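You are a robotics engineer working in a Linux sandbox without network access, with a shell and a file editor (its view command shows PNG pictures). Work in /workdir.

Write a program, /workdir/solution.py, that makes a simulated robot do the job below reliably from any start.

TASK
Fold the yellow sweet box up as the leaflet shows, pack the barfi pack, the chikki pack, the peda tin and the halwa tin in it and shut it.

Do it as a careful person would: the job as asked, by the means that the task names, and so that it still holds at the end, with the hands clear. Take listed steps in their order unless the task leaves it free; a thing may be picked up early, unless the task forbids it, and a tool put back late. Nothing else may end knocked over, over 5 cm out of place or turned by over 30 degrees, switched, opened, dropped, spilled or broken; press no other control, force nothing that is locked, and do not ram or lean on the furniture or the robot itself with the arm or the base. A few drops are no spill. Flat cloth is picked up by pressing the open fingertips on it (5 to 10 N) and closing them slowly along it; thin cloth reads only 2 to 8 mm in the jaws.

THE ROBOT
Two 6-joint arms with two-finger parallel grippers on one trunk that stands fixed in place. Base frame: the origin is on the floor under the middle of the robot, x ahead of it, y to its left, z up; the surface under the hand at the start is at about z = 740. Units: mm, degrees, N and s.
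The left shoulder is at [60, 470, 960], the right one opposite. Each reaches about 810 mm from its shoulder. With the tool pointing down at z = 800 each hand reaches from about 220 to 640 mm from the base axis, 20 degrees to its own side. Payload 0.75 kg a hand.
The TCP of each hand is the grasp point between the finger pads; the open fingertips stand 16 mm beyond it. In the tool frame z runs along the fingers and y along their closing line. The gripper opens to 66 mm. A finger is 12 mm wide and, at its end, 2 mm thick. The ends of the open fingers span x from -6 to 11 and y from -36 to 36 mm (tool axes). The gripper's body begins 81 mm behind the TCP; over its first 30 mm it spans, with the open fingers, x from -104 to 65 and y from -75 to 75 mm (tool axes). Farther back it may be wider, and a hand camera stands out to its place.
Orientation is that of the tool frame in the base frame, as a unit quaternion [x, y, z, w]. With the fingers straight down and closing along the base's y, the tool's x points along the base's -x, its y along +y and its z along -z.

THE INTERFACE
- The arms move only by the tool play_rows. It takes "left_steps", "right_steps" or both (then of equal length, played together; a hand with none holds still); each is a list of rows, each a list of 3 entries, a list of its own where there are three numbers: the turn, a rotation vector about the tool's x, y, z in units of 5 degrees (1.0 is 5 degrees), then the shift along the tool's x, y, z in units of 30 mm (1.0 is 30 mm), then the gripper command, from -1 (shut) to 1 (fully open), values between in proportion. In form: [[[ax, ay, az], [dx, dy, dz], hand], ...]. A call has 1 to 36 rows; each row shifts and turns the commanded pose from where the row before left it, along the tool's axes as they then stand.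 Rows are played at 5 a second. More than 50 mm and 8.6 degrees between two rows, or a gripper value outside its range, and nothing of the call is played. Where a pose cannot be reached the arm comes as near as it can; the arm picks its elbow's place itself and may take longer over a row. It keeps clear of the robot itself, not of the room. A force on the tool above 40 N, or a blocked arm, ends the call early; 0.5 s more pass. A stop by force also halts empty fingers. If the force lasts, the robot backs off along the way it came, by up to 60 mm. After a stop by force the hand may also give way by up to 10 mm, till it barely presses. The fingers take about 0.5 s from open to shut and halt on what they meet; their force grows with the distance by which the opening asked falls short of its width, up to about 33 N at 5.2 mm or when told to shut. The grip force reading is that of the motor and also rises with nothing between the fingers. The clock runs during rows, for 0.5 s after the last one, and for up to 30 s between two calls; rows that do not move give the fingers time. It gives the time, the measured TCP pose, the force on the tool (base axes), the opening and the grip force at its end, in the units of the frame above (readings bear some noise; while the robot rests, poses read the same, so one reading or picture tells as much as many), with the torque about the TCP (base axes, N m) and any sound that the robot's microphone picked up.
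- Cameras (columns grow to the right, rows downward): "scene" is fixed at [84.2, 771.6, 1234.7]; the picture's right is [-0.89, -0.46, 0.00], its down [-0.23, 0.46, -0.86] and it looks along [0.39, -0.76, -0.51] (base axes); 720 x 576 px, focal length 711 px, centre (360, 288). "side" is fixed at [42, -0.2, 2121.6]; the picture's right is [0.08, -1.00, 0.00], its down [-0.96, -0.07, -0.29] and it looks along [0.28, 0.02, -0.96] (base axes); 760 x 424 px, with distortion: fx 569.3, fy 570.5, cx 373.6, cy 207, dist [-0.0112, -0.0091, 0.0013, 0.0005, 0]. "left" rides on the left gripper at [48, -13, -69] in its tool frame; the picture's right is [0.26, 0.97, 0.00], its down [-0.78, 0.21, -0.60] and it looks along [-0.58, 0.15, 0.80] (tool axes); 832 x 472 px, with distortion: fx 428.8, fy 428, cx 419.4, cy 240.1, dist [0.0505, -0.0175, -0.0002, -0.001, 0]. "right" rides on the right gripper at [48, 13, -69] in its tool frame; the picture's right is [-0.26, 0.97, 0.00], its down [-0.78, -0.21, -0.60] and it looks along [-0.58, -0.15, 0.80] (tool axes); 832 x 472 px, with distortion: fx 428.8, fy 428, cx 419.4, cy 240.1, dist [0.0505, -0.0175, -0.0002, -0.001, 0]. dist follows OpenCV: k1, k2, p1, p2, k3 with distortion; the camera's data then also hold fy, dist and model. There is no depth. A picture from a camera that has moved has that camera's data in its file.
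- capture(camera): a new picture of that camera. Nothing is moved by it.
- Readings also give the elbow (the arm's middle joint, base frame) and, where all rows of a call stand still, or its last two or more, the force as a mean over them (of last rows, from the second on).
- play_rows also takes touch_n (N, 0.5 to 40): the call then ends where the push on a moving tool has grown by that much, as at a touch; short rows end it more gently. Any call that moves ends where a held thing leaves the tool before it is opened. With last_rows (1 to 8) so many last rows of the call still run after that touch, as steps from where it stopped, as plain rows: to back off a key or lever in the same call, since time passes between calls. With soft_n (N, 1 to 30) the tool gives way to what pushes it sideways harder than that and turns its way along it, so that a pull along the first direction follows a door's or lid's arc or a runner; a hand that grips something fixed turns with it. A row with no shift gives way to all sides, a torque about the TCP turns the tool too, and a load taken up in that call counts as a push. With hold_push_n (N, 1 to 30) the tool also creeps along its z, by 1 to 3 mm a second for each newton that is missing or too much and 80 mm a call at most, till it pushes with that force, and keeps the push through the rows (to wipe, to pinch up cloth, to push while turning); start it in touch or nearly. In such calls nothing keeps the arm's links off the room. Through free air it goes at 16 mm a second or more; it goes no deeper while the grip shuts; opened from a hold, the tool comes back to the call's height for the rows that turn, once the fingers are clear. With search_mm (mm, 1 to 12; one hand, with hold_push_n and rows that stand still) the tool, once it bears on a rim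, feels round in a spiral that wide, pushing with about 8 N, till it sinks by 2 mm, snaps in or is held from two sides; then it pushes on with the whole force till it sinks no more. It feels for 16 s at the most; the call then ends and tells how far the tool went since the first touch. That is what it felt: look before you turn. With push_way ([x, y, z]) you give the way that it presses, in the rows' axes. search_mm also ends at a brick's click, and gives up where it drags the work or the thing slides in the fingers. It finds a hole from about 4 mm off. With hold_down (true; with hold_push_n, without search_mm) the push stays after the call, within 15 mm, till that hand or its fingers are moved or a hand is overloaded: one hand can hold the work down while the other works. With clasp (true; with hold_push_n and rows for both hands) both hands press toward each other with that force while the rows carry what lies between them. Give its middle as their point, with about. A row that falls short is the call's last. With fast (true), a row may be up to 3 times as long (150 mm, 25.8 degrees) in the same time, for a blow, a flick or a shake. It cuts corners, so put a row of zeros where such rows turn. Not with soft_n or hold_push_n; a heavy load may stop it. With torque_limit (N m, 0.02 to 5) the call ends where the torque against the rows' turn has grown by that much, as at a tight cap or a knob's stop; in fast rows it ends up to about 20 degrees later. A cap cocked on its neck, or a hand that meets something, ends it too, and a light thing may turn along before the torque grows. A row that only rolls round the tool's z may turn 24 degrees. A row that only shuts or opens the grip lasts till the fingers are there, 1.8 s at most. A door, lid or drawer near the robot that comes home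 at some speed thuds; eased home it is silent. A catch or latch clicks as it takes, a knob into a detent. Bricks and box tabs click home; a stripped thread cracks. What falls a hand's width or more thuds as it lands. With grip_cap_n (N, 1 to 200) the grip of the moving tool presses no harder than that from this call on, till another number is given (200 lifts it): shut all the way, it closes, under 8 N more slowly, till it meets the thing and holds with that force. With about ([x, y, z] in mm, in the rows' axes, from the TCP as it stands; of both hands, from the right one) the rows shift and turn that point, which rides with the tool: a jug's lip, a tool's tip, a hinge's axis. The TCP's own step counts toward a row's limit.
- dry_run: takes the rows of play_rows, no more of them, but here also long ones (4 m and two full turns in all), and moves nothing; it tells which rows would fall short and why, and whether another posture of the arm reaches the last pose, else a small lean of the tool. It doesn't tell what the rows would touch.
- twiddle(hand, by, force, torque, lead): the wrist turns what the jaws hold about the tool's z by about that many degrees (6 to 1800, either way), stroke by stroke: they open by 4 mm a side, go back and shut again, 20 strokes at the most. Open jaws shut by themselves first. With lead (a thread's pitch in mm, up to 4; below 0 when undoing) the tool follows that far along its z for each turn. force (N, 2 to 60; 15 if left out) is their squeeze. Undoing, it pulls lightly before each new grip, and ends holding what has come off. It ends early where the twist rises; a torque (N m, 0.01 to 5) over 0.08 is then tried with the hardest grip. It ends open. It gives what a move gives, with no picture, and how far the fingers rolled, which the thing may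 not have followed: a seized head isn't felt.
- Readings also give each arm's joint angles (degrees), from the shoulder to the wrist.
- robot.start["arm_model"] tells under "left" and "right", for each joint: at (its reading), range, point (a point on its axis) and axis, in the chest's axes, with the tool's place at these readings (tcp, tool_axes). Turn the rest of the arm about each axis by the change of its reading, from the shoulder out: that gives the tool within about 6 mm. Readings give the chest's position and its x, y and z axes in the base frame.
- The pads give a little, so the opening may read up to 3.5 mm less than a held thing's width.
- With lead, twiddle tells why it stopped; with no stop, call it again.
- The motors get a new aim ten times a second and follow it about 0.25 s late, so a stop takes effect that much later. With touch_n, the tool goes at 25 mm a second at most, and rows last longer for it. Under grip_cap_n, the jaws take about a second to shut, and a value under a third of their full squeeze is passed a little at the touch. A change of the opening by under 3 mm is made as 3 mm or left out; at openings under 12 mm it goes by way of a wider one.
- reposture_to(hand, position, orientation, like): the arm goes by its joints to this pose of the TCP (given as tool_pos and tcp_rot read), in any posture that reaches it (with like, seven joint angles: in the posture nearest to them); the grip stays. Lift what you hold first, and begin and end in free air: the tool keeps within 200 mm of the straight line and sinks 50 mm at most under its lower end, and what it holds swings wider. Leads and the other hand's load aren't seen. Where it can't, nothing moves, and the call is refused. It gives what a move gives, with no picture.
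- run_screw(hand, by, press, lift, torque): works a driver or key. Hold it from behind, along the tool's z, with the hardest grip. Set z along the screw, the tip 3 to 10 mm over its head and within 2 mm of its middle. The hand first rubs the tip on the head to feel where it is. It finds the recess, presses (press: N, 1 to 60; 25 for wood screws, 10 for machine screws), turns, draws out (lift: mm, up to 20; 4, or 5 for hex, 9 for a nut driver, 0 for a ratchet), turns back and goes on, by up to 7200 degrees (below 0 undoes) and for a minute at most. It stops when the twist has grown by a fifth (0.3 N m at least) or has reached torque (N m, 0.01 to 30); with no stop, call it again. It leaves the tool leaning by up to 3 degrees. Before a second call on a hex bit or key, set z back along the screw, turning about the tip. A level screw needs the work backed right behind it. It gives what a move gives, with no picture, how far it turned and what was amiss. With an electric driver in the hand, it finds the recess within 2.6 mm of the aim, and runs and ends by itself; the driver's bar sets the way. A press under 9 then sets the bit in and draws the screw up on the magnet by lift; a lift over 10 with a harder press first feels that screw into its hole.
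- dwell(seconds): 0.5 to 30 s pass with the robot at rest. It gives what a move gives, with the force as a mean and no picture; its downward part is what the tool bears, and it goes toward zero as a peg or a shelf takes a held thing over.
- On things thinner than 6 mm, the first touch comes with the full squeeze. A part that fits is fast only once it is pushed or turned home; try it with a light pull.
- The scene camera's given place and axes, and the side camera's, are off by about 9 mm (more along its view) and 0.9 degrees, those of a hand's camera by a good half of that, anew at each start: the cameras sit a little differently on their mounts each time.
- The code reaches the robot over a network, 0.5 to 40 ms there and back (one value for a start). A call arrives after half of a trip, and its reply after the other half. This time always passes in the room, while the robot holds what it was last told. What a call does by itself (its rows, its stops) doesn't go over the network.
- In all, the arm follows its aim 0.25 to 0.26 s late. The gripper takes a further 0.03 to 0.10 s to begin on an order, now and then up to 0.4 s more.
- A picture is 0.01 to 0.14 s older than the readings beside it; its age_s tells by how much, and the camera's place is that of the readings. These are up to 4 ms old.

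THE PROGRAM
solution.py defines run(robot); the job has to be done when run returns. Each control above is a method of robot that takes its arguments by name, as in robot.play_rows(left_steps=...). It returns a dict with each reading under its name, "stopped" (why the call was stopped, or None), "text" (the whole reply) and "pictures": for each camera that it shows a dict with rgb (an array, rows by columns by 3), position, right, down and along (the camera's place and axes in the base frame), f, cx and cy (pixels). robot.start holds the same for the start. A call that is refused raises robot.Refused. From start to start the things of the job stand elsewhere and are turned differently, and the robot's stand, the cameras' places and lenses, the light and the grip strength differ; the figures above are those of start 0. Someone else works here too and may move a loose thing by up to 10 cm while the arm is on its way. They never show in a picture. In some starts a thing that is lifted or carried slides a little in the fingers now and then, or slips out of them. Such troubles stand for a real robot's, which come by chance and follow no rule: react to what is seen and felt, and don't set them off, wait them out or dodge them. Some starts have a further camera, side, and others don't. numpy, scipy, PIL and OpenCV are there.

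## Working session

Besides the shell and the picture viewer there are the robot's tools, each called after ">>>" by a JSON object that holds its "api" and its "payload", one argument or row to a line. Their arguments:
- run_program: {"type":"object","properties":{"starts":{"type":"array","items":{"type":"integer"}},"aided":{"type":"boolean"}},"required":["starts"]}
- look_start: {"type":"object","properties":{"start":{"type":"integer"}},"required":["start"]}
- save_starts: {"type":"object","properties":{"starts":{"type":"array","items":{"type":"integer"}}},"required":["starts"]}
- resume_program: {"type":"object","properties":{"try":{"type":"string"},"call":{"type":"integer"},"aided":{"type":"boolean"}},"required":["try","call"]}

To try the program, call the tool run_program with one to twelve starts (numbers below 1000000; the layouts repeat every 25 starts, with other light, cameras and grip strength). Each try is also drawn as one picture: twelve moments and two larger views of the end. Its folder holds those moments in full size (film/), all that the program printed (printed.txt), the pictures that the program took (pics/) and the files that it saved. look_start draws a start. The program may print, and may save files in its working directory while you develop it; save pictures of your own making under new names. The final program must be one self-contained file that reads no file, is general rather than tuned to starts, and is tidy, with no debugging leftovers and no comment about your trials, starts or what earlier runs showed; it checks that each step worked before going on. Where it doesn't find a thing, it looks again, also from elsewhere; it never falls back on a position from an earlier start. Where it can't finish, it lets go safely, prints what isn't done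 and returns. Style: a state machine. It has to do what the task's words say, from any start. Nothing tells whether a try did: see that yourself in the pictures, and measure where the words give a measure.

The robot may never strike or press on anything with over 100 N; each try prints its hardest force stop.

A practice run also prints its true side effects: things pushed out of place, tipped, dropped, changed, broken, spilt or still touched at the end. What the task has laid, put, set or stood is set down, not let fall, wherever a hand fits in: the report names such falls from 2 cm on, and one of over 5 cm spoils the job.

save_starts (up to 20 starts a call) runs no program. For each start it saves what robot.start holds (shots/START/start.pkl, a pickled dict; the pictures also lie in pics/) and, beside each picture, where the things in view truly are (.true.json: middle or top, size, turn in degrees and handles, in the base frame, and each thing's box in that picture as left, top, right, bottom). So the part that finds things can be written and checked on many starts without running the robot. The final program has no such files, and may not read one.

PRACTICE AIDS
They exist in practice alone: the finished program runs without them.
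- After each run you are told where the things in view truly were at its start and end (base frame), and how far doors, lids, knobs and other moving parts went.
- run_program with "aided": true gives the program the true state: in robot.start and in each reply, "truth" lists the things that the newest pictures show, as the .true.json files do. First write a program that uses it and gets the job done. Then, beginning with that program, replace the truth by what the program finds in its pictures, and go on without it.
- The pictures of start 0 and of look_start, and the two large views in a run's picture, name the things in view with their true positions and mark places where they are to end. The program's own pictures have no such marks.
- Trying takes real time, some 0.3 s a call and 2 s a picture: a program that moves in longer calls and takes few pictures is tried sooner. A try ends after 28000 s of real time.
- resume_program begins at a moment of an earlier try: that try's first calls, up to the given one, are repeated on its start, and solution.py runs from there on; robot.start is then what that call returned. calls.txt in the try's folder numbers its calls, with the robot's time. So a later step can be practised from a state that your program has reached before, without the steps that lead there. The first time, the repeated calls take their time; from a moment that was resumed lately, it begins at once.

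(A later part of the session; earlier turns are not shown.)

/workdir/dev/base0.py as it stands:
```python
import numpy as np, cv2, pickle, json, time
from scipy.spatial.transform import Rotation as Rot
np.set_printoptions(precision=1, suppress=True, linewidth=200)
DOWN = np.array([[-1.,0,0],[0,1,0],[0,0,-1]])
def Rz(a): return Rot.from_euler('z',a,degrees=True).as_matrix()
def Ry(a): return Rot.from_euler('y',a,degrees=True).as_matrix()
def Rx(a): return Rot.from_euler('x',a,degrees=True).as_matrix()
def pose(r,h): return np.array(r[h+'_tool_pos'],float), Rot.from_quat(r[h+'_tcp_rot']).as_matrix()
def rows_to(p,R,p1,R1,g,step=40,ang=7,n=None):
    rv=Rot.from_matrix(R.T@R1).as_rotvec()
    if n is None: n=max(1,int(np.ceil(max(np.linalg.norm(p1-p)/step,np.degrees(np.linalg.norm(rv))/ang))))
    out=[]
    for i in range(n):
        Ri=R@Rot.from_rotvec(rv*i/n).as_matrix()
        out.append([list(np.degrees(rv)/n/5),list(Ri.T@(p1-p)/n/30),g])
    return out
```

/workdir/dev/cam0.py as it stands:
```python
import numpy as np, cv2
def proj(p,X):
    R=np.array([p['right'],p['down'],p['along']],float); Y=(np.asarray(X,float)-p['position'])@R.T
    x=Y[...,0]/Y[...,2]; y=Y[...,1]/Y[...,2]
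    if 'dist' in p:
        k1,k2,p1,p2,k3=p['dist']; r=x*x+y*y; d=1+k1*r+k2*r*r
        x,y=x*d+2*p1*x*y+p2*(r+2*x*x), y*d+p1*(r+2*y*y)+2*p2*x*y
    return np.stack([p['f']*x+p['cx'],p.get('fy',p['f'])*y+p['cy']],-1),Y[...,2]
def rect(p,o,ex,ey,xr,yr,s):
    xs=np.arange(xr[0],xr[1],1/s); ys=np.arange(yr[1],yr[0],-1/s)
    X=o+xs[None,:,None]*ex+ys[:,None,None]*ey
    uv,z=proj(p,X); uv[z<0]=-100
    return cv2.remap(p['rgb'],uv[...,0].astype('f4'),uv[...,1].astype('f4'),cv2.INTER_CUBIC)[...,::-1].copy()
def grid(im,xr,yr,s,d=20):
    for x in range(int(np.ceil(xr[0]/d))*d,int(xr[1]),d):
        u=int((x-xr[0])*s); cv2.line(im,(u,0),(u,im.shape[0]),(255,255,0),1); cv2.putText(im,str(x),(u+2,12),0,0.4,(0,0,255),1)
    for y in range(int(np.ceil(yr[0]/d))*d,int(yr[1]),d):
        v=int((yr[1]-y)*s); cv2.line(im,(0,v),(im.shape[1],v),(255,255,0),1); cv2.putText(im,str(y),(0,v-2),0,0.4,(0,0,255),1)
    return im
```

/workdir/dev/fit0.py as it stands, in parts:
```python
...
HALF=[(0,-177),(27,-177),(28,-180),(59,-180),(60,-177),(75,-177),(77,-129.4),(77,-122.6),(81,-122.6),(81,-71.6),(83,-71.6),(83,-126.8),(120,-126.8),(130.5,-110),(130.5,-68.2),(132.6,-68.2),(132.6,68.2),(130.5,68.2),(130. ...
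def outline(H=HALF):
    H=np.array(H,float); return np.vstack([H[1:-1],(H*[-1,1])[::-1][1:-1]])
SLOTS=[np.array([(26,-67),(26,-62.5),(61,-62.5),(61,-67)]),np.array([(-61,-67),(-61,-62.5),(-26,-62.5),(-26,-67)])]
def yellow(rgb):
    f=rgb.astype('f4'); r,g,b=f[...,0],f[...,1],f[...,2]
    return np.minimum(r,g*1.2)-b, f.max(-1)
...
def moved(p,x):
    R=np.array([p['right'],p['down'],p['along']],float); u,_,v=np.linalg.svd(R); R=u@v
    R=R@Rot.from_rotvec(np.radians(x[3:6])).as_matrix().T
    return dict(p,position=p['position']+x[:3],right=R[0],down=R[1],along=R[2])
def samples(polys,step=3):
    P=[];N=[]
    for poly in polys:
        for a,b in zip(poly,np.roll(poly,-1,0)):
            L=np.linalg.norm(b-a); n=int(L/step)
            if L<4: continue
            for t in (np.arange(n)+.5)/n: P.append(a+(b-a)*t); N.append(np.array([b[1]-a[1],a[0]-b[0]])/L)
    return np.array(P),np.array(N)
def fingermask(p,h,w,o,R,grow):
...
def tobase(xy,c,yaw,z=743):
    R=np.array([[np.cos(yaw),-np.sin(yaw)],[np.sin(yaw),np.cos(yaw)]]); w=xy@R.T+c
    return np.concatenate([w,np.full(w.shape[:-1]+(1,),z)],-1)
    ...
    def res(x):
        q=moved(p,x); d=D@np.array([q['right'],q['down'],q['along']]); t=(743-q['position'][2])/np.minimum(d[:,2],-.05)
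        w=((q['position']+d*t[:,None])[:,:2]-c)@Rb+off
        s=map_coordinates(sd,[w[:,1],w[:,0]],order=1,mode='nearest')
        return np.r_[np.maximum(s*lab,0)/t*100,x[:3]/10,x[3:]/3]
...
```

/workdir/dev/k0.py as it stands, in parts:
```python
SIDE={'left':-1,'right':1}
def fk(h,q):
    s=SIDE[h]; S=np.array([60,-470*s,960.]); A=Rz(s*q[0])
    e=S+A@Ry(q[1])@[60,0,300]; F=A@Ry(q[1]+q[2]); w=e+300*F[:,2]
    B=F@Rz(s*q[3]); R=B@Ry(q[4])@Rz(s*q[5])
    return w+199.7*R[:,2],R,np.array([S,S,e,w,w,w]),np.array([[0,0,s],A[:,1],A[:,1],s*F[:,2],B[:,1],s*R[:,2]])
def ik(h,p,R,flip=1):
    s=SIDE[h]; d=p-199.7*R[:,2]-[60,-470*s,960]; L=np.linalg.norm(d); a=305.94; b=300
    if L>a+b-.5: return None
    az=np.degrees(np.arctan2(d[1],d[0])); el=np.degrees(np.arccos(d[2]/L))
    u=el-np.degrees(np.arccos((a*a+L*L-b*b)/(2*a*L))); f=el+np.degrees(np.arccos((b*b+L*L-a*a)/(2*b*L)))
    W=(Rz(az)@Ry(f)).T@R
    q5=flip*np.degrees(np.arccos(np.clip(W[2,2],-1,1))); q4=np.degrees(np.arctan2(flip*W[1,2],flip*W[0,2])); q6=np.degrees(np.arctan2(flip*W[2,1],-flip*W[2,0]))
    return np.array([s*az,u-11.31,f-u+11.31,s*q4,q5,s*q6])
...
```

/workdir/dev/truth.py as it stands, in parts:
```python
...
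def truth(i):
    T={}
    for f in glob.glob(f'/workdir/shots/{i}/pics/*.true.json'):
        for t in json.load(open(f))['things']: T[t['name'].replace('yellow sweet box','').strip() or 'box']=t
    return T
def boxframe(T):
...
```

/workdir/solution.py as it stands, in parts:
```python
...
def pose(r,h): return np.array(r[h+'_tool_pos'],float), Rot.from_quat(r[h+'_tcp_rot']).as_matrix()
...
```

```bash
cd /workdir; cat > dev/jfit.py <<'E'
import sys; sys.path.insert(0,'/workdir/dev')
from fit0 import *; from truth import *; from mont import mont; import pickle
exec(open('/workdir/dev/base0.py').read()); exec(open('/workdir/dev/k0.py').read())
np.set_printoptions(precision=2)
H=list(HALF); H[H.index((66,297.8))]=(60,297.8); H[H.index((119,182))]=(119.5,176)
def orth(M): u,_,v=np.linalg.svd(M); return u@v
def mount(h):
    s=SIDE[h]; return np.array([48.,13*s,-69.4]), orth(np.array([[-.256*s,.967,0],[-.776,-.206*s,-.596],[-.576,-.153*s,.803]])).T
def gtorque(h,q):
    p,R,O,A=fk(h,q)
    ms=[(0.8,(O[1]+O[2])/2,1),(0.7,(O[2]+O[3])/2,3),(1.0,O[3]+R@[-5,0,90],5)]
    return np.array([sum(m*9.81e-3*(np.cross(c-O[j],[0,0,-1])@A[j]) for m,c,k in ms if j<=k) for j in range(6)])
def measure(Y,q,X,X2,T,rng,fm):
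    uv,z=proj(q,X); t=proj(q,T)[0]-uv; n=t[:,::-1]*[1,-1]; n/=np.linalg.norm(n,axis=1)[:,None]; n*=np.sign(((proj(q,X2)[0]-uv)*n).sum(1))[:,None]
    d=(X-q['position']); front=(d@q['along'])/np.linalg.norm(d,axis=1)>.6
    s=np.arange(-rng-1.5,rng+1.6,.5); pts=uv[:,None]+n[:,None]*s[None,:,None]
    prof=cv2.remap(Y,pts[...,0].astype('f4'),pts[...,1].astype('f4'),cv2.INTER_LINEAR,borderValue=np.nan)
    gr=prof[:,:-2]-prof[:,2:]; bad=np.isnan(gr).any(1)|(z<20)|~front; gr=np.nan_to_num(gr)
    k=gr[:,1:-1].argmax(1)+1; i=np.arange(len(k)); a,b,cc=gr[i,k-1],gr[i,k],gr[i,k+1]
    so=s[k+1]+.25*(a-cc)/np.minimum(a-2*b+cc,-1e-3); e=uv+n*so[:,None]
    ii=np.clip(np.nan_to_num(uv),0,[831,471]).astype(int); ok=~bad&(b>9)&~fm[ii[:,1],ii[:,0]]&(abs(so)<rng)
    return ok,e,n
E
cat > /tmp/t.py <<'E'
from jfit import *
out=pickle.load(open('/tmp/cal.pkl','rb'))
P,N=samples([outline(H)]+SLOTS); res={}
for (st,h),L in out.items():
    c,yaw=boxframe(truth(st)); mp,mR=mount(h)
    X=tobase(P,c,yaw); X2=tobase(P+N,c,yaw); T=tobase(P+N[:,::-1]*[1,-1],c,yaw)
    V=[]
    for r,p,qc,x,f,d in L:
        C=orth(np.array([p['right'],p['down'],p['along']])).T; R=C@mR.T; o=p['position']-R@mp
        q=ik(h,o,R)
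        V.append(dict(p=p,q=q,qc=qc,tau=gtorque(h,q),Y=yellow(cv2.GaussianBlur(p['rgb'],(0,0),.7))[0],fm=fingermask(p,h,r[h+'_width'],o,R,40),d=(tobase(d[0],c,yaw),d[2],d[3]),good=np.abs(x[:3]).max()<25 and len(f)>60))
    def cam(v,x,ex=0):
        q=v['q']+x[:6]+x[12:18]*v['tau']+ex
        o,R,_,_=fk(h,q); C=R@Rot.from_rotvec(np.radians(x[9:12])).as_matrix()@mR
        return dict(v['p'],position=o+R@(mp+x[6:9]),right=C[:,0],down=C[:,1],along=C[:,2])
    sig=np.r_[[3]*6,[4]*3,[.5]*3,[.01,.3,.3,1,1,.01]]
    def rr(x,vs): return np.concatenate([((proj(cam(v,x),v['d'][0])[0]-v['d'][1])*v['d'][2]).sum(1) for v in vs]+[x/sig])
    x=least_squares(rr,np.zeros(18),args=([v for v in V if v['good']],),loss='cauchy',f_scale=5,x_scale=sig).x
    for rng in (15,10,6):
        for v in V:
            ok,e,n=measure(v['Y'],cam(v,x),X,X2,T,rng,v['fm']); v['d']=(X[ok],e[ok],n[ok])
        x=least_squares(rr,x,args=(V,),loss='cauchy',f_scale=rng/4,x_scale=sig).x
    print(st,h,'off',x[:6],'mount',x[6:12],'sag',x[12:])
    print('   px',np.array([np.median(abs(rr(x,[v])[:-18])) for v in V]))
    E=[]
    for v in V:
        r=least_squares(lambda e:np.r_[((proj(cam(v,x,e),v['d'][0])[0]-v['d'][1])*v['d'][2]).sum(1)/2,e/.3],np.zeros(6),loss='cauchy',f_scale=1.)
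        v['ex']=r.x; q=v['q']+x[:6]+x[12:18]*v['tau']; E.append(np.r_[r.x,fk(h,q+r.x)[0]-fk(h,q)[0],np.median(abs(r.fun[:-6]))*2])
    print('   ex std',np.std(E,0),np.mean(E,0)[-1]); print('   tip err read->true rms',np.sqrt(np.mean([(fk(h,v['q']+x[:6]+x[12:18]*v['tau'])[0]-fk(h,v['q'])[0])**2 for v in V],0)))
    res[st,h]=(x,V,[cam(v,x,v['ex']) for v in V])
pickle.dump(res,open('/tmp/cal2.pkl','wb'))
E
cd dev; PYTHONPATH=. python3 /tmp/t.py 2>&1 | grep -v -i warn
```

```text
Traceback (most recent call last):
  File "/tmp/t.py", line 1, in <module>
    from jfit import *
  File "/workdir/dev/jfit.py", line 2, in <module>
    from fit0 import *; from truth import *; from mont import mont; import pickle
    ^^^^^^^^^^^^^^^^^^
  File "/workdir/dev/fit0.py", line 1, in <module>
    import numpy as np, cv2
ModuleNotFoundError: No module named 'cv2'
```

```bash
cd /workdir; sed -i '1i import sys; sys.path.insert(0,"/workdir/dev")' /tmp/t.py; time python3 /tmp/t.py 2>&1 | grep -v -i warn
```

```text
2 left off [ 0.63  2.59 -2.44 -2.38  1.65 -2.35] mount [-4.57  0.86 -2.48 -0.07  0.47  0.05] sag [-0.   -0.13  0.16 -1.01 -0.28  0.  ]
   px [0.69 1.27 1.06 0.23 1.52 0.89 0.43 0.28 0.89 0.27 0.63 1.22 0.89 1.04 1.1  1.31 0.46 0.55 0.81 0.69 0.35 1.48]
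   ex std [0.2  0.17 0.36 0.76 0.27 0.88 1.54 0.84 1.65 0.17] 0.3500919215332984
   tip err read->true rms [2.54 2.49 4.35]
2 right off [ 1.25  0.45 -0.6  -3.1  -1.76 -3.49] mount [ 0.5   3.07  0.03 -0.03 -0.09 -0.09] sag [ 0.   -0.03  0.28 -0.14  0.09 -0.  ]
   px [0.78 1.32 0.82 0.84 0.45 0.39 0.73 0.48 1.08 0.58 0.67 0.82 0.61 1.43 1.17 0.55 0.63 0.97 0.72 1.02 0.92 1.73]
   ex std [0.33 0.34 0.63 0.68 0.58 0.73 1.52 0.84 1.88 0.14] 0.4115983745956473
   tip err read->true rms [2.25 4.26 4.5 ]
4 left off [-1.05 -0.74  0.38  3.42 -1.08 -1.04] mount [ 8.62  5.92 -3.16 -0.62 -0.27 -0.02] sag [ 0.    0.05  0.14 -0.31 -0.44 -0.  ]
   px [1.   1.43 1.89 0.65 0.71 1.51 1.38 0.84 0.53 0.42 0.26 1.26 0.49 0.29 0.9  1.53 0.45 0.96 0.43 1.36 1.06 0.7 ]
   ex std [0.27 0.26 0.25 0.23 0.63 0.27 1.34 1.04 2.31 0.14] 0.3556354522108568
   tip err read->true rms [2.66 3.06 3.09]
4 right off [ 0.06  1.54 -1.31 -1.58  0.94 -3.14] mount [ 4.66  3.91 -8.03  0.04 -0.38 -0.09] sag [ 0.   -0.07  0.14 -0.44  0.05  0.  ]
   px [0.56 1.03 0.64 1.15 2.16 1.31 0.65 1.05 0.27 1.81 2.77 0.96 0.75 0.95 1.74 0.53 0.56 1.28 0.6  2.34 0.74 0.85]
   ex std [0.2  0.19 0.5  0.4  0.67 0.57 0.89 1.08 0.96 0.27] 0.45361827247388276
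   tip err read->true rms [2.64 2.96 4.99]
real	0m9.986s
user	0m14.519s
sys	0m0.647s
```

```bash
cd /workdir; cat > /tmp/t2.py <<'E'
import sys; sys.path.insert(0,"/workdir/dev")
from jfit import *
res=pickle.load(open('/tmp/cal2.pkl','rb'))
im=np.full((4*230,6*250,3),255,'u1')
for a,((st,h),(x,V,C)) in enumerate(res.items()):
    qc=np.array([v['qc'] for v in V]); d=np.sign(np.diff(np.vstack([qc[:1],qc]),axis=0))
    for j in range(6):
        t=np.array([v['tau'][j] for v in V]); e=np.array([v['ex'][j]+x[12+j]*v['tau'][j] for v in V]); e-=e.mean()
        sc=100/max(abs(t).max(),1e-6)
        if j==0: t=qc[:,0]-45; sc=3
        if j==5: t=np.array([fk(h,v['q'])[1][2,1] for v in V]); sc=100
        cv2.line(im,(j*250+125,a*230),(j*250+125,a*230+230),(200,200,200)); cv2.rectangle(im,(j*250,a*230+115-50),(j*250+245,a*230+165),(200,200,200))
        for k in range(len(V)): cv2.circle(im,(int(j*250+125+t[k]*sc),int(a*230+115-e[k]*50)),3,(0,0,255) if d[k,j]>0 else (255,0,0),-1)
cv2.imwrite('v/a.png',im)
# outline residuals per edge, mm
P,N=samples([outline(H)]+SLOTS,1.5); acc=[]
for (st,h),(x,V,C) in res.items():
    c,yaw=boxframe(truth(st)); X=tobase(P,c,yaw); X2=tobase(P+N,c,yaw); T=tobase(P+N[:,::-1]*[1,-1],c,yaw)
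    for v,q in zip(V,C):
        ok,e,n=measure(v['Y'],q,X,X2,T,6,v['fm']); uv=proj(q,X)[0]; sc=((proj(q,X2)[0]-uv)*n).sum(1)
        mm=((e-uv)*n).sum(1)/sc; mm[~ok|(sc<1.2)]=np.nan
        facing=((q['position']-X)*(X2-X)).sum(1)>0
        acc.append(np.c_[np.where(facing,mm,np.nan),np.where(~facing,mm,np.nan)])
acc=np.array(acc)
Hh=np.array(H+[(26,-67),(26,-62.5),(61,-62.5),(61,-67),(26,-67)],float)
for a,b in zip(Hh,Hh[1:]):
    L=np.linalg.norm(b-a)
    if L<4: continue
    Q=np.c_[abs(P[:,0]),P[:,1]]; t=(Q-a)@(b-a)/L**2; dd=abs((Q-a)@((b-a)[::-1]*[1,-1]))/L
    o=[]
    for lo,hi in ((0,.4),(.6,1)):
        m=(dd<.1)&(t>lo)&(t<hi); o+=[np.nanmedian(acc[:,m,0]),np.nanmedian(acc[:,m,1])]
    print(a,b,np.array(o))
E
python3 /tmp/t2.py 2>/dev/null
```

```text
[   0. -177.] [  27. -177.] [ nan 0.01 0.7  0.02]
[  28. -180.] [  59. -180.] [ 0.63 -0.    0.65  0.02]
[  60. -177.] [  75. -177.] [0.67 0.16 0.7  0.09]
[  75. -177.] [  77.  -129.4] [ 0.15 -0.31  0.81  0.06]
[  77.  -129.4] [  77.  -122.6] [1.26 0.22 1.3  0.11]
[  77.  -122.6] [  81.  -122.6] [-0.06 -0.28  0.1   0.04]
[  81.  -122.6] [ 81.  -71.6] [1.12 0.46 0.81 0.52]
[ 83.  -71.6] [  83.  -126.8] [-0.44 -1.12 -0.3  -1.34]
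[  83.  -126.8] [ 120.  -126.8] [0.14 0.39 0.09 0.47]
[ 120.  -126.8] [ 130.5 -110. ] [-0.47 -0.21 -1.42 -1.22]
[ 130.5 -110. ] [130.5 -68.2] [-0.32 -0.54 -0.16 -0.32]
[132.6 -68.2] [132.6  68.2] [-0.04 -0.29 -0.06 -0.16]
[130.5  68.2] [130.5 108. ] [ 0.07 -0.14 -0.5  -0.14]
[130.5 108. ] [120.  125.2] [-1.02 -0.93 -0.12  0.07]
[120.  125.2] [ 84.  125.2] [0.2  0.2  0.21 0.23]
[ 84.  125.2] [84.  71.6] [-0.19 -0.16 -0.12 -0.14]
[81.  71.6] [ 81.  122.6] [0.06 0.08 0.08 0.13]
[ 81.  122.6] [ 77.  122.6] [ 0.09 -0.67  0.22 -0.58]
[ 77.  122.6] [ 77. 127.] [0.64 0.12 0.74 0.16]
[ 77. 127.] [ 88. 131.] [-0.25 -0.4   0.15  0.17]
[ 88. 131.] [ 99. 140.] [-0.06  0.07 -0.15 -0.06]
[ 99. 140.] [110. 156.] [-0.33 -0.09 -0.24 -0.09]
[110. 156.] [119.5 176. ] [-0.    0.12  0.23  0.3 ]
[119.5 176. ] [119. 232.] [-0.07  0.06  0.11  0.32]
[119. 232.] [ 77. 249.] [-0.   -0.11 -0.15 -0.25]
[ 77. 249.] [ 77.  255.6] [1.08 0.75 1.02 0.31]
[ 77.  255.6] [ 72.  255.6] [ 0.64 -0.51  0.67 -0.03]
[ 72.  255.6] [ 60.  297.8] [-0.15 -0.08  0.05  0.2 ]
[ 60.  297.8] [  0.  297.8] [  nan  0.02   nan -0.05]
[  0.  297.8] [ 26. -67.] [  nan   nan  0.35 -0.33]
[ 26. -67.] [ 26.  -62.5] [ 0.35 -0.33  0.08 -0.24]
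[ 26.  -62.5] [ 61.  -62.5] [-0.09  0.03 -0.08 -0.  ]
[ 61.  -62.5] [ 61. -67.] [-1.01 -1.2  -0.76 -1.4 ]
[ 61. -67.] [ 26. -67.] [0.05 0.07 0.02 0.02]
```

View /workdir/v/a.png

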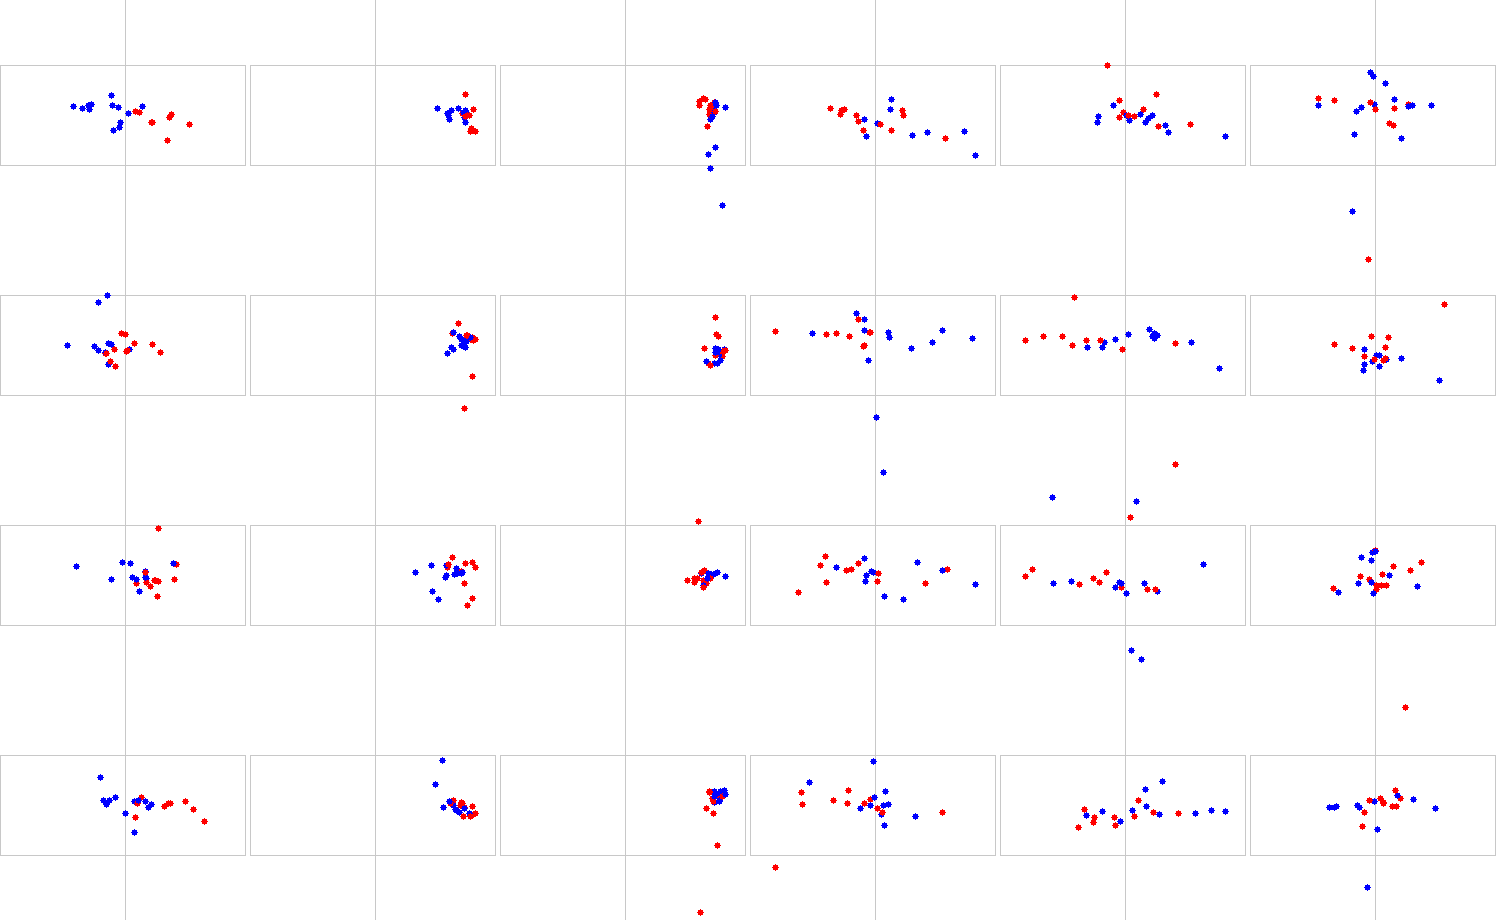

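```bash
cd /workdir; cat > /tmp/t2.py <<'E'
import sys; sys.path.insert(0,"/workdir/dev")
from jfit import *
res=pickle.load(open('/tmp/cal2.pkl','rb'))
im=np.full((4*230,6*250,3),255,'u1')
for a,((st,h),(x,V,C)) in enumerate(res.items()):
    qc=np.array([v['qc'] for v in V]); dq=np.diff(np.vstack([qc[:1],qc]),axis=0); d=np.sign(dq)
    E=np.array([v['q']-v['qc'] for v in V]); tau=np.array([v['tau'] for v in V])
    print(st,h,'+',np.array([np.median(E[dq[:,j]>4,j]) for j in range(6)]),'-',np.array([np.median(E[dq[:,j]<-4,j]) for j in range(6)]),'tau',tau.mean(0))
    for j in range(6):
        t=tau[:,j]; e=E[:,j]
        sc=100/max(abs(t).max(),1e-6)
        if j in(0,5): t=dq[:,j]; sc=100/abs(t).max()
        if j in(1,2): t=t-t.mean(); sc=100/abs(t).max()
        cv2.line(im,(j*250+125,a*230),(j*250+125,a*230+230),(200,200,200)); cv2.rectangle(im,(j*250,a*230+115-50),(j*250+245,a*230+165),(200,200,200))
        for k in range(1,len(V)): cv2.circle(im,(int(j*250+125+t[k]*sc),int(a*230+115-e[k]*50)),3,(0,0,255) if d[k,j]>0 else (255,0,0),-1 if abs(dq[k,j])>4 else 1)
cv2.imwrite('v/a.png',im)
E
python3 /tmp/t2.py 2>/dev/null
```

```text
2 left + [-0.   -0.4  -0.19  0.31 -0.32 -0.44] - [0.13 1.22 0.54 0.39 0.09 0.12] tau [ 0.    8.72  3.77  0.07  0.08 -0.  ]
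2 right + [-0.08  0.24 -0.93 -0.01  0.64 -0.27] - [ 0.05  1.47 -0.94  0.32  0.69  0.09] tau [ 0.    8.88  3.72 -0.02 -0.01 -0.  ]
4 left + [-0.06 -0.05 -0.6  -0.06  0.02 -0.45] - [ 0.04  1.2  -0.19  0.17  0.37 -0.01] tau [ 0.    7.97  3.51  0.   -0.07 -0.  ]
4 right + [-0.04 -0.52 -0.24 -0.14 -0.04 -0.04] - [ 0.11  1.11  0.56 -0.1   0.35  0.44] tau [ 0.    8.34  3.7  -0.08  0.05  0.  ]
```

View /workdir/v/a.png

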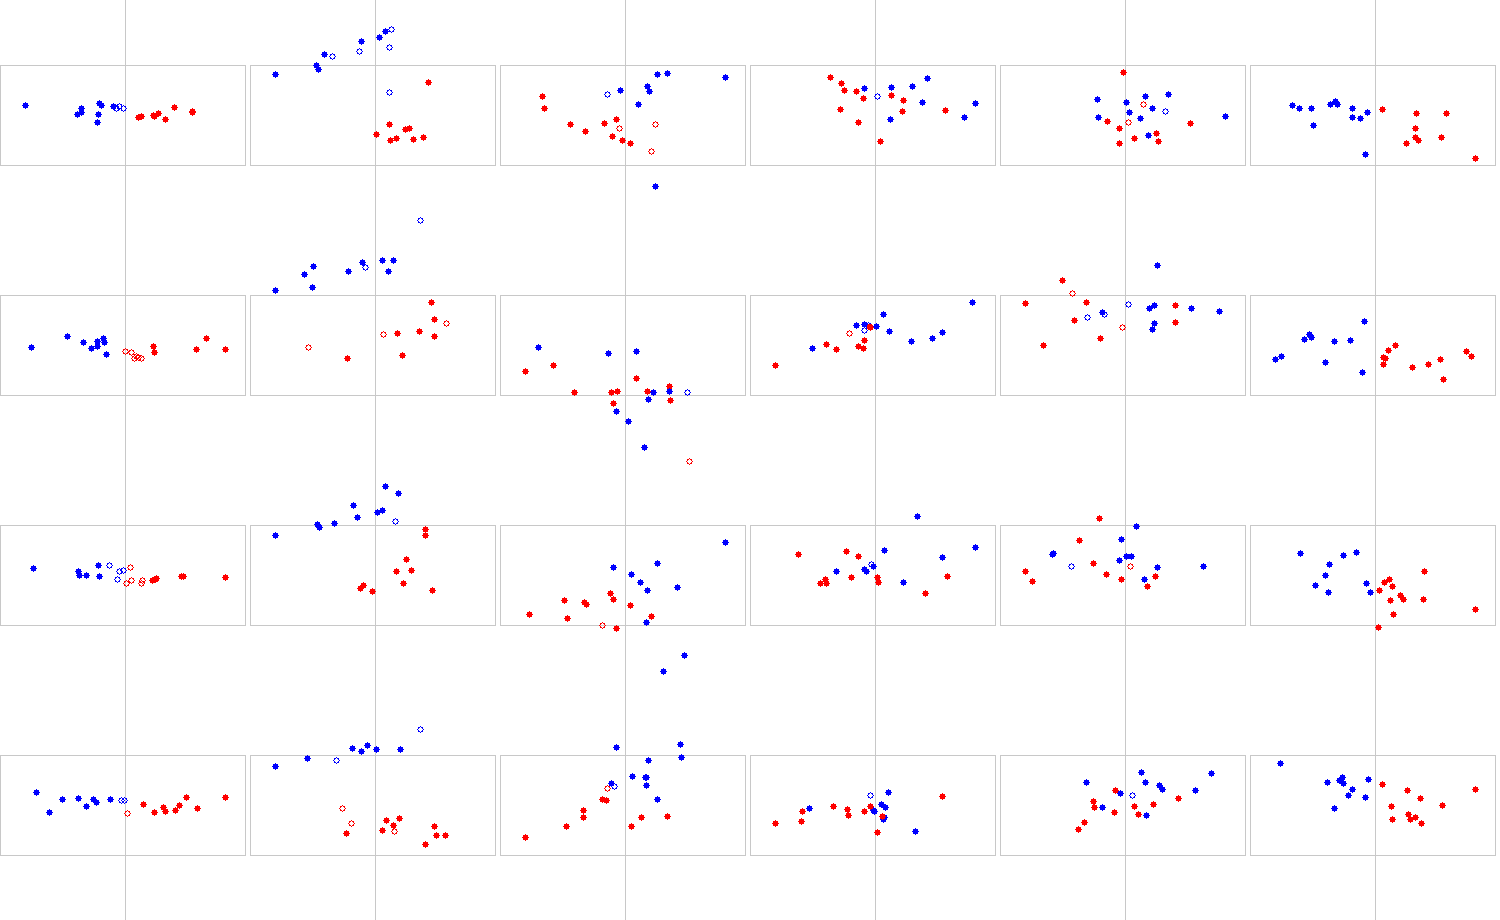

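```bash
mkdir -p /workdir/src; cd /workdir; cat > src/a_geom.py <<'E'
import numpy as np
import cv2
from scipy.spatial.transform import Rotation

TABLE = 740.0
HANDS = ("left", "right")
SIGN = {"left": -1, "right": 1}
DOWN = np.diag([-1.0, 1.0, -1.0])


class Trouble(Exception):
    """A step did not work and cannot be mended."""


# ---------------------------------------------------------------- geometry

def rot_y(a):
    c, s = np.cos(np.radians(a)), np.sin(np.radians(a))
    return np.array([[c, 0, s], [0, 1, 0], [-s, 0, c]])


def rot_z(a):
    c, s = np.cos(np.radians(a)), np.sin(np.radians(a))
    return np.array([[c, -s, 0], [s, c, 0], [0, 0, 1]])


def rot(vector):
    """Rotation matrix of a rotation vector in degrees."""
    return cv2.Rodrigues(np.radians(np.asarray(vector, float)))[0]


def rot_vector(matrix):
    return np.degrees(Rotation.from_matrix(matrix).as_rotvec())


def nearest_rotation(matrix):
    u, _, v = np.linalg.svd(matrix)
    return u @ v


def wrap(a):
    return (a + 180.0) % 360.0 - 180.0


def attitude(lean_x, lean_y, facing):
    """Fingers down, the body leaning towards +x and +y, the camera side at the bearing 'facing'."""
    return rot([-lean_y, lean_x, 0]) @ rot_z(facing - 180.0) @ DOWN

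E
cat > src/b_arm.py <<'E'

# ---------------------------------------------------------------- arms

UPPER, FORE, TO_TCP, TO_TIP = 305.94, 300.0, 199.7, 215.7
JOINT_LOW = np.array([-175, -104, 2, -175, -105, -175.0])
JOINT_HIGH = np.array([175, 70, 178, 175, 126, 175.0])


def shoulder(hand):
    return np.array([60.0, -470.0 * SIGN[hand], 960.0])


def forward(hand, q):
    """Wrist point, tool axes, elbow point and joint axes at the joint angles q."""
    s = SIGN[hand]
    waist = rot_z(s * q[0])
    elbow = shoulder(hand) + waist @ rot_y(q[1]) @ [60.0, 0, 300.0]
    fore = waist @ rot_y(q[1] + q[2])
    rolled = fore @ rot_z(s * q[3])
    tool = rolled @ rot_y(q[4]) @ rot_z(s * q[5])
    axes = np.array([[0, 0, s], waist[:, 1], waist[:, 1], s * fore[:, 2], rolled[:, 1], s * tool[:, 2]])
    return elbow + FORE * fore[:, 2], tool, elbow, axes


def inverse(hand, wrist, tool, near=None):
    """Joint angles for a wrist point and tool axes; a point too far off is pulled into reach."""
    s = SIGN[hand]
    d = wrist - shoulder(hand)
    length = np.linalg.norm(d)
    bearing, slope = np.degrees(np.arctan2(d[1], d[0])), np.degrees(np.arccos(d[2] / length))
    length = np.clip(length, 60.0, UPPER + FORE - 0.5)
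    upper = slope - np.degrees(np.arccos((UPPER ** 2 + length ** 2 - FORE ** 2) / (2 * UPPER * length)))
    fore = slope + np.degrees(np.arccos((FORE ** 2 + length ** 2 - UPPER ** 2) / (2 * FORE * length)))
    w = (rot_z(bearing) @ rot_y(fore)).T @ tool
    q = np.array([s * bearing, upper - 11.31, fore - upper + 11.31,
                  s * np.degrees(np.arctan2(w[1, 2], w[0, 2])),
                  np.degrees(np.arccos(np.clip(w[2, 2], -1, 1))),
                  s * np.degrees(np.arctan2(w[2, 1], -w[2, 0]))])
    if near is not None:
        other = np.r_[q[:3], wrap(q[3] + 180), -q[4], wrap(q[5] + 180)]
        if np.abs(other - near).sum() < np.abs(q - near).sum():
            return other
    return q


def gravity_torque(hand, q):
    wrist, tool, elbow, axes = forward(hand, q)
    top = shoulder(hand)
    moments = [0.8 * (elbow - top) / 2 + 0.7 * ((elbow + wrist) / 2 - top) + wrist + 90 * tool[:, 2] - top,
               0.7 * (wrist - elbow) / 2 + wrist + 90 * tool[:, 2] - elbow, 90 * tool[:, 2], 90 * tool[:, 2]]
    return np.array([0.0] + [9.81e-3 * (m[0] * a[1] - m[1] * a[0]) for m, a in zip(moments, axes[1:5])] + [0.0])


class Arm:
    """One arm: what it reads, where it truly is, and the rows that bring its fingertips to a pose."""

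    def __init__(self, hand, reading):
        self.hand = hand
        self.errors = np.zeros(16)      # joint offsets (6), camera shift (3) and turn (3), sag (4)
        self.lead_up = np.array([0.05, 0.25, 0.35, 0.1, 0.15, 0.25])
        self.lead_down = np.array([-0.08, -1.15, -0.25, -0.15, -0.25, -0.2])
        self.going_up = np.zeros(6, bool)
        self.opening = reading[hand + "_width"]
        self.read(reading)
        self.adopt()

    def read(self, reading):
        listed = np.array(reading[self.hand + "_joint angles"], float)[[0, 1, 3, 4, 5, 6]]
        self.read_tool = Rotation.from_quat(reading[self.hand + "_tcp_rot"]).as_matrix()
        self.read_tcp = np.array(reading[self.hand + "_tool_pos"], float)
        self.q = listed
        self.width = reading[self.hand + "_width"]
        self.force = np.array(reading[self.hand + "_wrist_force"], float)

    def adopt(self):
        """Take the pose as it is read for the commanded one, as the robot does after a stop."""
        self.commanded = (self.read_tcp, self.read_tool)
        self.aim = self.q.copy()

    def deviation(self, q, errors=None):
        errors = self.errors if errors is None else errors
        return errors[:6] + np.r_[0, errors[12:16], 0] * gravity_torque(self.hand, q)

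    def tip(self, q=None):
        """True place of the point between the fingertips, and the true tool axes."""
        q = self.q if q is None else q
        wrist, tool, _, _ = forward(self.hand, q + self.deviation(q))
        return wrist + TO_TIP * tool[:, 2], tool

    def joints_for(self, tip, tool, near=None):
        true = inverse(self.hand, tip - TO_TIP * tool[:, 2], tool, near)
        return true - self.deviation(true - self.errors[:6])

    def row(self, q, opening):
        """The row that takes the joints on to q, leading each by what its friction holds it back."""
        change = q - self.aim
        self.going_up = np.where(np.abs(change) > 0.03, change > 0, self.going_up)
        wrist, tool, _, _ = forward(self.hand, q + np.where(self.going_up, self.lead_up, self.lead_down))
        tcp = wrist + TO_TCP * tool[:, 2]
        old_tcp, old_tool = self.commanded
        self.commanded, self.aim, self.opening = (tcp, tool), q, opening
        return [(rot_vector(old_tool.T @ tool) / 5).tolist(), (old_tool.T @ (tcp - old_tcp) / 30).tolist(),
                float(np.clip(opening / 33.0 - 1, -1, 1))]

    def learn(self, gain):
        """After a move through free air, correct the leads by what the joints have missed."""
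        miss = np.clip(self.aim - self.q, -1.5, 1.5) * gain
        self.lead_up = self.lead_up + miss * np.where(self.going_up, 1.0, 0.6)
        self.lead_down = self.lead_down + miss * np.where(self.going_up, 0.6, 1.0)

E
cat > dev/x_motion.py <<'E'
import pickle, sys, os
np.set_printoptions(precision=1, suppress=True, linewidth=200)
class M:
    def __init__(s, robot):
        s.robot=robot; s.r=robot.start; s.arms={h:Arm(h,s.r) for h in HANDS}; s.T={}; s.truth(); s.n=0
    def truth(s):
        for t in s.r.get('truth',[]): s.T[t['name'].replace('yellow sweet box','').strip() or 'box']=t
    def frame(s):
        b=s.T['box']; s.c=np.array([*b['centre'][:2],TABLE]); s.B=rot_z(b['yaw'])
    def P(s,x,y,z,lx=0,ly=0,f=180): return s.c+s.B@[x,y,z], s.B@attitude(lx,ly,f)
    def line(s,h,poses,step,turn=5):
        a=s.arms[h]; p,R=a.tip(a.aim); q=a.aim; out=[]
        for p1,R1 in poses:
            v=rot_vector(R.T@R1); n=max(1,int(np.ceil(max(np.linalg.norm(p1-p)/step,np.linalg.norm(v)/turn))))
            for i in range(1,n+1):
                q=a.joints_for(p+(p1-p)*i/n,R@rot(v*i/n),q); out.append(q)
            p,R=p1,R1
        Q=np.array(out)
        if Q[:,2].min()<24 or abs(Q[:,4]).min()<10 or abs(Q[:,5]).max()>170: print('  !limit',h,Q[:,2].min(),abs(Q[:,4]).min(),abs(Q[:,5]).max())
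        return out
    def jline(s,h,pose,step=25):
        a=s.arms[h]; q1=a.joints_for(*pose); q=a.aim
        n=int(max(np.linalg.norm(a.tip(q1)[0]-a.tip(q)[0])/step,np.abs(q1-q)[3:].sum()/5,np.abs(q1-q)[:3].sum()/3))+1
        return [q+(q1-q)*i/n for i in range(1,n+1)]
    def play(s,paths,op={},free=False,still=1,tag='',**kw):
        n=max(len(p) for p in paths.values())+still
        for k in range(0,n,36):
            rows={h+'_steps':[s.arms[h].row(p[min(i,len(p)-1)],op.get(h,s.arms[h].opening)) for i in range(k,min(n,k+36))] for h,p in paths.items()}
            s.r=s.robot.play_rows(**rows,**kw); s.truth(); s.n+=1
            for a in s.arms.values(): a.read(s.r)
            extra=[l for l in s.r['text'].split('\n') if not l.startswith(('left','right','time_s','chest','truth'))]
            if extra: print('   >>',extra)
            if s.r['stopped']:
                print('   STOP',s.r['stopped'])
                for h in paths: s.arms[h].adopt()
                break
        for h in paths:
            a=s.arms[h]
            if tag is not None: print(s.n,tag,h[0],'tip',(a.tip()[0]-s.c)@s.B,'err',(a.tip()[0]-a.tip(a.aim)[0])@s.B,'F',a.force@s.B,'w',a.width,s.state())
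            if free: a.learn(.6)
    def go(s,h,*poses,step=25,op=None,**kw): s.play({h:s.line(h,poses,step)},{} if op is None else {h:op},**kw)
    def jgo(s,h,pose,op=None,**kw): s.play({h:s.jline(h,pose)},{} if op is None else {h:op},free=True,**kw)
    def state(s):
        b=s.T['box']; ab=lambda n:''.join(w[0] for w in n.split())+('d' if n=='lid' else '')
        return f"box {(np.array(b['centre'])-s.c)@s.B} y{b['yaw']} t{b['tilt']} "+' '.join(f"{ab(n)}={t['now']:.0f}" for n,t in s.T.items() if 'now' in t and abs(t['now'])>0.6)
    def shot(s,*cams):
        for c in cams:
            r=s.robot.capture(camera=c); s.n+=1; s.r=dict(s.r,truth=r.get('truth',[])); s.truth()
CAL4={'left':[-1.05,-0.74,0.38,3.42,-1.08,-1.04,8.62,5.92,-3.16,-0.62,-0.27,-0.02,0.05,0.14,-0.31,-0.44],'right':[0.06,1.54,-1.31,-1.58,0.94,-3.14,4.66,3.91,-8.03,0.04,-0.38,-0.09,-0.07,0.14,-0.44,0.05]}
E
cat > dev/e1.py <<'E'
def run(robot):
    print(os.getcwd(), os.path.exists('/workdir/dev/e1.py'))
    m=M(robot); m.frame(); P=m.P
    for h in HANDS: m.arms[h].errors=np.array(CAL4[h])
    L,R='left','right'
    m.jgo(L,P(0,110,120,0,25,110),op=0,tag='hover')
    m.jgo(R,P(100,-60,100,5,-22,270),op=66,tag='hover')
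    m.go(L,P(0,50,20,0,25,90),free=True,tag='near')
    m.go(L,P(0,50,12,0,25,90),free=True,tag='near')
    for z in (3,-2,-7,-12): m.go(L,P(0,50,z,0,25,90),step=4,tag='press%d'%z)
    # far side with the inner face of the outer finger
    def F(x,z,lx,y=-35):
        p,Rm=P(x,y,z,lx,-22,270); s=np.sign((Rm[:,1]@m.B)[0]); return p-s*33*Rm[:,1],Rm
    m.go(R,F(143,20,12),free=True,tag='near')
    m.go(R,F(143,10,12),free=True,tag='near')
    m.go(R,F(143,-3,12),step=4,tag='table')
    m.shot('scene','right')
    for x in (135,130,125): m.go(R,F(x,-2,12),step=3,tag='push%d'%x)
    m.shot('scene','right')
    for x,z in ((125,4),(124,10),(120,18),(112,26),(100,33),(85,36)): m.go(R,F(x,z,12),step=3,tag='lift%d'%z)
    m.shot('scene','right')
    m.go(R,F(100,40,12),F(120,80,12),step=8,tag='off')
    m.shot('scene')
    print(m.state())
E
cat src/a_geom.py src/b_arm.py dev/x_motion.py dev/e1.py > solution.py
```

```text
(no output)
```

>>> {"api": "run_program", "payload": {
  "starts": [4],
  "aided": true
}}

```text
start 4: the program ran to its end; ended at 39 s after 28 calls; force stops 0; side effects: sweet box is still touched; picture: runs/006_start4/film.png
truly, at the start (base frame, mm): yellow sweet box middle [381.0, -28.0, 741.0], turned 13.0 degrees; barfi pack middle [377.0, -422.0, 751.0], turned -134.0 degrees; yellow sweet box inside top [381.0, -26.0, 743.0], turned 13.0 degrees; chikki pack middle [495.0, -452.0, 750.0], turned -146.0 degrees; peda tin middle [536.0, 279.0, 751.0], turned -115.0 degrees; halwa tin middle [580.0, 379.0, 751.0], turned -88.0 degrees; yellow sweet box lid middle [338.0, 157.0, 741.0], turned to -0.0 degrees (shut 90.0, open 0.0); yellow sweet box back wall middle [359.0, 67.0, 741.0], turned to -0.0 degrees (shut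 90.0, open 0.0); yellow sweet box left lid wing middle [243.0, 137.0, 741.0], turned to 0.0 degrees (shut 90.0, open 0.0); yellow sweet box left front ear middle [300.0, -147.0, 741.0], turned to -0.0 degrees (shut 90.0, open 0.0); yellow sweet box left back ear middle [255.0, 42.0, 741.0], turned to 0.0 degrees (shut 90.0, open 0.0); yellow sweet box lid flap middle [318.0, 242.0, 741.0], turned to 0.0 degrees (shut 90.0, open 0.0); yellow sweet box front wall middle [404.0, -122.0, 741.0], turned to -0.0 degrees (shut 90.0, open 0.0); yellow sweet box right lid wing middle [431.0, 182.0, 741.0], turned to 0.0 degrees (shut 90.0, open 0.0); yellow sweet box wall top middle [410.0, -150.0, 741.0], turned to -0.0 degrees (shut 90.0, open 0.0); yellow sweet box inner wall middle [417.0, -178.0, 741.0], turned to -0.0 degrees (shut 90.0, open 0.0)
truly, at the end (base frame, mm): yellow sweet box middle [386.0, -34.0, 741.0], turned 13.0 degrees; barfi pack middle [377.0, -422.0, 751.0], turned -134.0 degrees; yellow sweet box inside top [386.0, -32.0, 743.0], turned 13.0 degrees; chikki pack middle [495.0, -452.0, 750.0], turned -146.0 degrees; peda tin middle [536.0, 279.0, 751.0], turned -115.0 degrees; halwa tin middle [580.0, 379.0, 751.0], turned -88.0 degrees; yellow sweet box back wall middle [363.0, 61.0, 742.0], turned to 0.3 degrees (shut 90.0, open 0.0); yellow sweet box left back ear middle [259.0, 36.0, 742.0], turned to 0.1 degrees (shut 90.0, open 0.0); yellow sweet box right back ear middle [467.0, 85.0, 742.0], turned to 0.1 degrees (shut 90.0, open 0.0); yellow sweet box left side middle [282.0, -59.0, 742.0], turned to 0.1 degrees (shut 90.0, open 0.0); yellow sweet box right side middle [490.0, -9.0, 742.0], turned to 0.1 degrees (shut 90.0, open 0.0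); yellow sweet box lid middle [342.0, 150.0, 742.0], turned to -0.3 degrees (shut 90.0, open 0.0); yellow sweet box right front ear middle [513.0, -103.0, 742.0], turned to -0.0 degrees (shut 90.0, open 0.0); yellow sweet box front wall middle [409.0, -128.0, 742.0], turned to 0.3 degrees (shut 90.0, open 0.0); yellow sweet box left lid wing middle [248.0, 131.0, 742.0], turned to -0.0 degrees (shut 90.0, open 0.0); yellow sweet box right lid wing middle [435.0, 176.0, 742.0], turned to -0.0 degrees (shut 90.0, open 0.0)
truly, parts that move: yellow sweet box lid turns from 90 (shut) to 0 (open) degrees: -0 at the start, -0.3 to -0 on the way, -0.3 at the end; yellow sweet box back wall turns from 90 (shut) to 0 (open) degrees: -0 at the start, -0 to 0.3 on the way, 0.3 at the end; yellow sweet box left lid wing turns from 90 (shut) to 0 (open) degrees: 0 at the start, 0 to 0 on the way, -0 at the end; yellow sweet box left front ear turns from 90 (shut) to 0 (open) degrees: -0 at the start, -0 to -0 on the way, -0 at the end; yellow sweet box left back ear turns from 90 (shut) to 0 (open) degrees: 0 at the start, 0 to 0.1 on the way, 0.1 at the end; yellow sweet box lid flap turns from 90 (shut) to 0 (open) degrees: 0 at the start, 0 to 0 on the way, 0 at the end; yellow sweet box front wall turns from 90 (shut) to 0 (open) degrees: -0 at the start, -0 to 0.3 on the way, 0.3 at the end; yellow sweet box right lid wing turns from 90 (shut) to 0 (open) degrees: 0 at the start, 0 to 0 on the way, -0 at the end
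3.0 t0 
3 near l tip [ 0.5 49.7 19.7] err [ 0.5 -0.4 -0.3] F [-4.1  6.6  2.5] w 0.0 box [0. 0. 1.] y13.0 t0 
4 near l tip [ 0.9 49.4 12.8] err [ 0.9 -0.6  0.8] F [-2.2  4.3  2.8] w 0.0 box [0. 0. 1.] y13.0 t0 
5 press3 l tip [-0.7 47.3  5.7] err [-0.7 -2.7  2.7] F [0.2 0.5 2.3] w 0.0 box [0. 0. 1.] y13.0 t0 
6 press-2 l tip [-0.2 46.3  5.4] err [-0.2 -3.8  7.4] F [-2.8  5.7 10.4] w 0.0 box [ 1.  -0.2  1. ] y13.0 t0 
7 press-7 l tip [ 0.6 44.2  5.2] err [ 0.6 -5.8 12.2] F [-3.4  9.3 16.4] w 0.0 box [ 1.5 -2.4  1. ] y13.0 t0 
8 press-12 l tip [ 1.9 42.1  5.7] err [ 1.9 -8.  17.8] F [-4.5 10.1 20.4] w 0.0 box [ 3.  -4.8  1. ] y13.0 t0 
  !limit right 16.718848310550843 79.0804542799845 68.13193449697435
9 near r tip [110.6 -42.9  66. ] err [ 9.8 -2.4 39.4] F [-25.8 -11.    6.8] w 66.0 box [ 3.  -4.8  1. ] y13.0 t0 
  !limit right 16.72266092943916 88.58492395536084 64.52675403447361
10 near r tip [104.8 -42.6  41.6] err [ 4.  -2.1 24.8] F [-1.8 -0.7  3.9] w 66.0 box [ 3.  -4.8  1. ] y13.0 t0 
  !limit right 16.722777341913588 87.48962028789988 65.03631911318381
11 table r tip [100.3 -42.1  30.7] err [-0.3 -1.4 26.6] F [-1.5  0.   4.3] w 66.0 box [ 2.8 -5.8  1. ] y13.0 t0 
  !limit right 16.723022727078565 87.42911140204731 64.88731461086358
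14 push135 r tip [ 98.  -38.6  29.6] err [-1.3 -0.8 24.8] F [13.1  6.8 -3. ] w 66.0 box [ 2.8 -5.8  1. ] y13.0 t0 
  !limit right 19.83719555743249 85.91231238920153 65.23917896278465
15 push130 r tip [ 93.6 -38.2  26.7] err [-4.2 -1.9 22. ] F [13.5  5.5 -3.3] w 66.0 box [ 2.8 -5.8  1. ] y13.0 t0 
16 push125 r tip [ 87.2 -39.6  21.9] err [-5.5 -3.3 17.2] F [18.9  8.6 -4. ] w 66.0 box [ 2.8 -5.8  1. ] y13.0 t0 
19 lift4 r tip [ 88.2 -39.   27.6] err [-4.5 -2.7 16.9] F [ 0.1 -0.  -4.1] w 66.0 box [ 3.7 -6.   1. ] y13.0 t0 
20 lift10 r tip [ 86.8 -39.7  33.3] err [-4.9 -3.4 16.6] F [10.   4.1 -4.3] w 66.0 box [ 3.7 -6.   1. ] y13.0 t0 
21 lift18 r tip [ 81.1 -39.1  41.5] err [-6.6 -2.8 16.8] F [18.1  7.2 -3.3] w 66.0 box [ 3.7 -6.   1. ] y13.0 t0 
22 lift26 r tip [ 74.8 -39.7  50.2] err [-4.9 -3.4 17.5] F [17.9  7.2 -4.2] w 66.0 box [ 3.7 -6.   1. ] y13.0 t0 
23 lift33 r tip [ 63.3 -39.6  57.4] err [-4.4 -3.3 17.7] F [15.8  7.2 -3.6] w 66.0 box [ 3.7 -6.   1. ] y13.0 t0 
24 lift36 r tip [ 48.1 -38.1  61.2] err [-4.6 -1.8 18.5] F [13.4  7.  -2.9] w 66.0 box [ 3.7 -6.   1. ] y13.0 t0 
27 off r tip [ 83.5 -37.8 104.4] err [-4.2 -1.5 17.7] F [-14.6  -6.4   0.1] w 66.0 box [ 3.5 -7.   1. ] y13.0 t0 
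box [ 3.5 -7.   1. ] y13.0 t0
```

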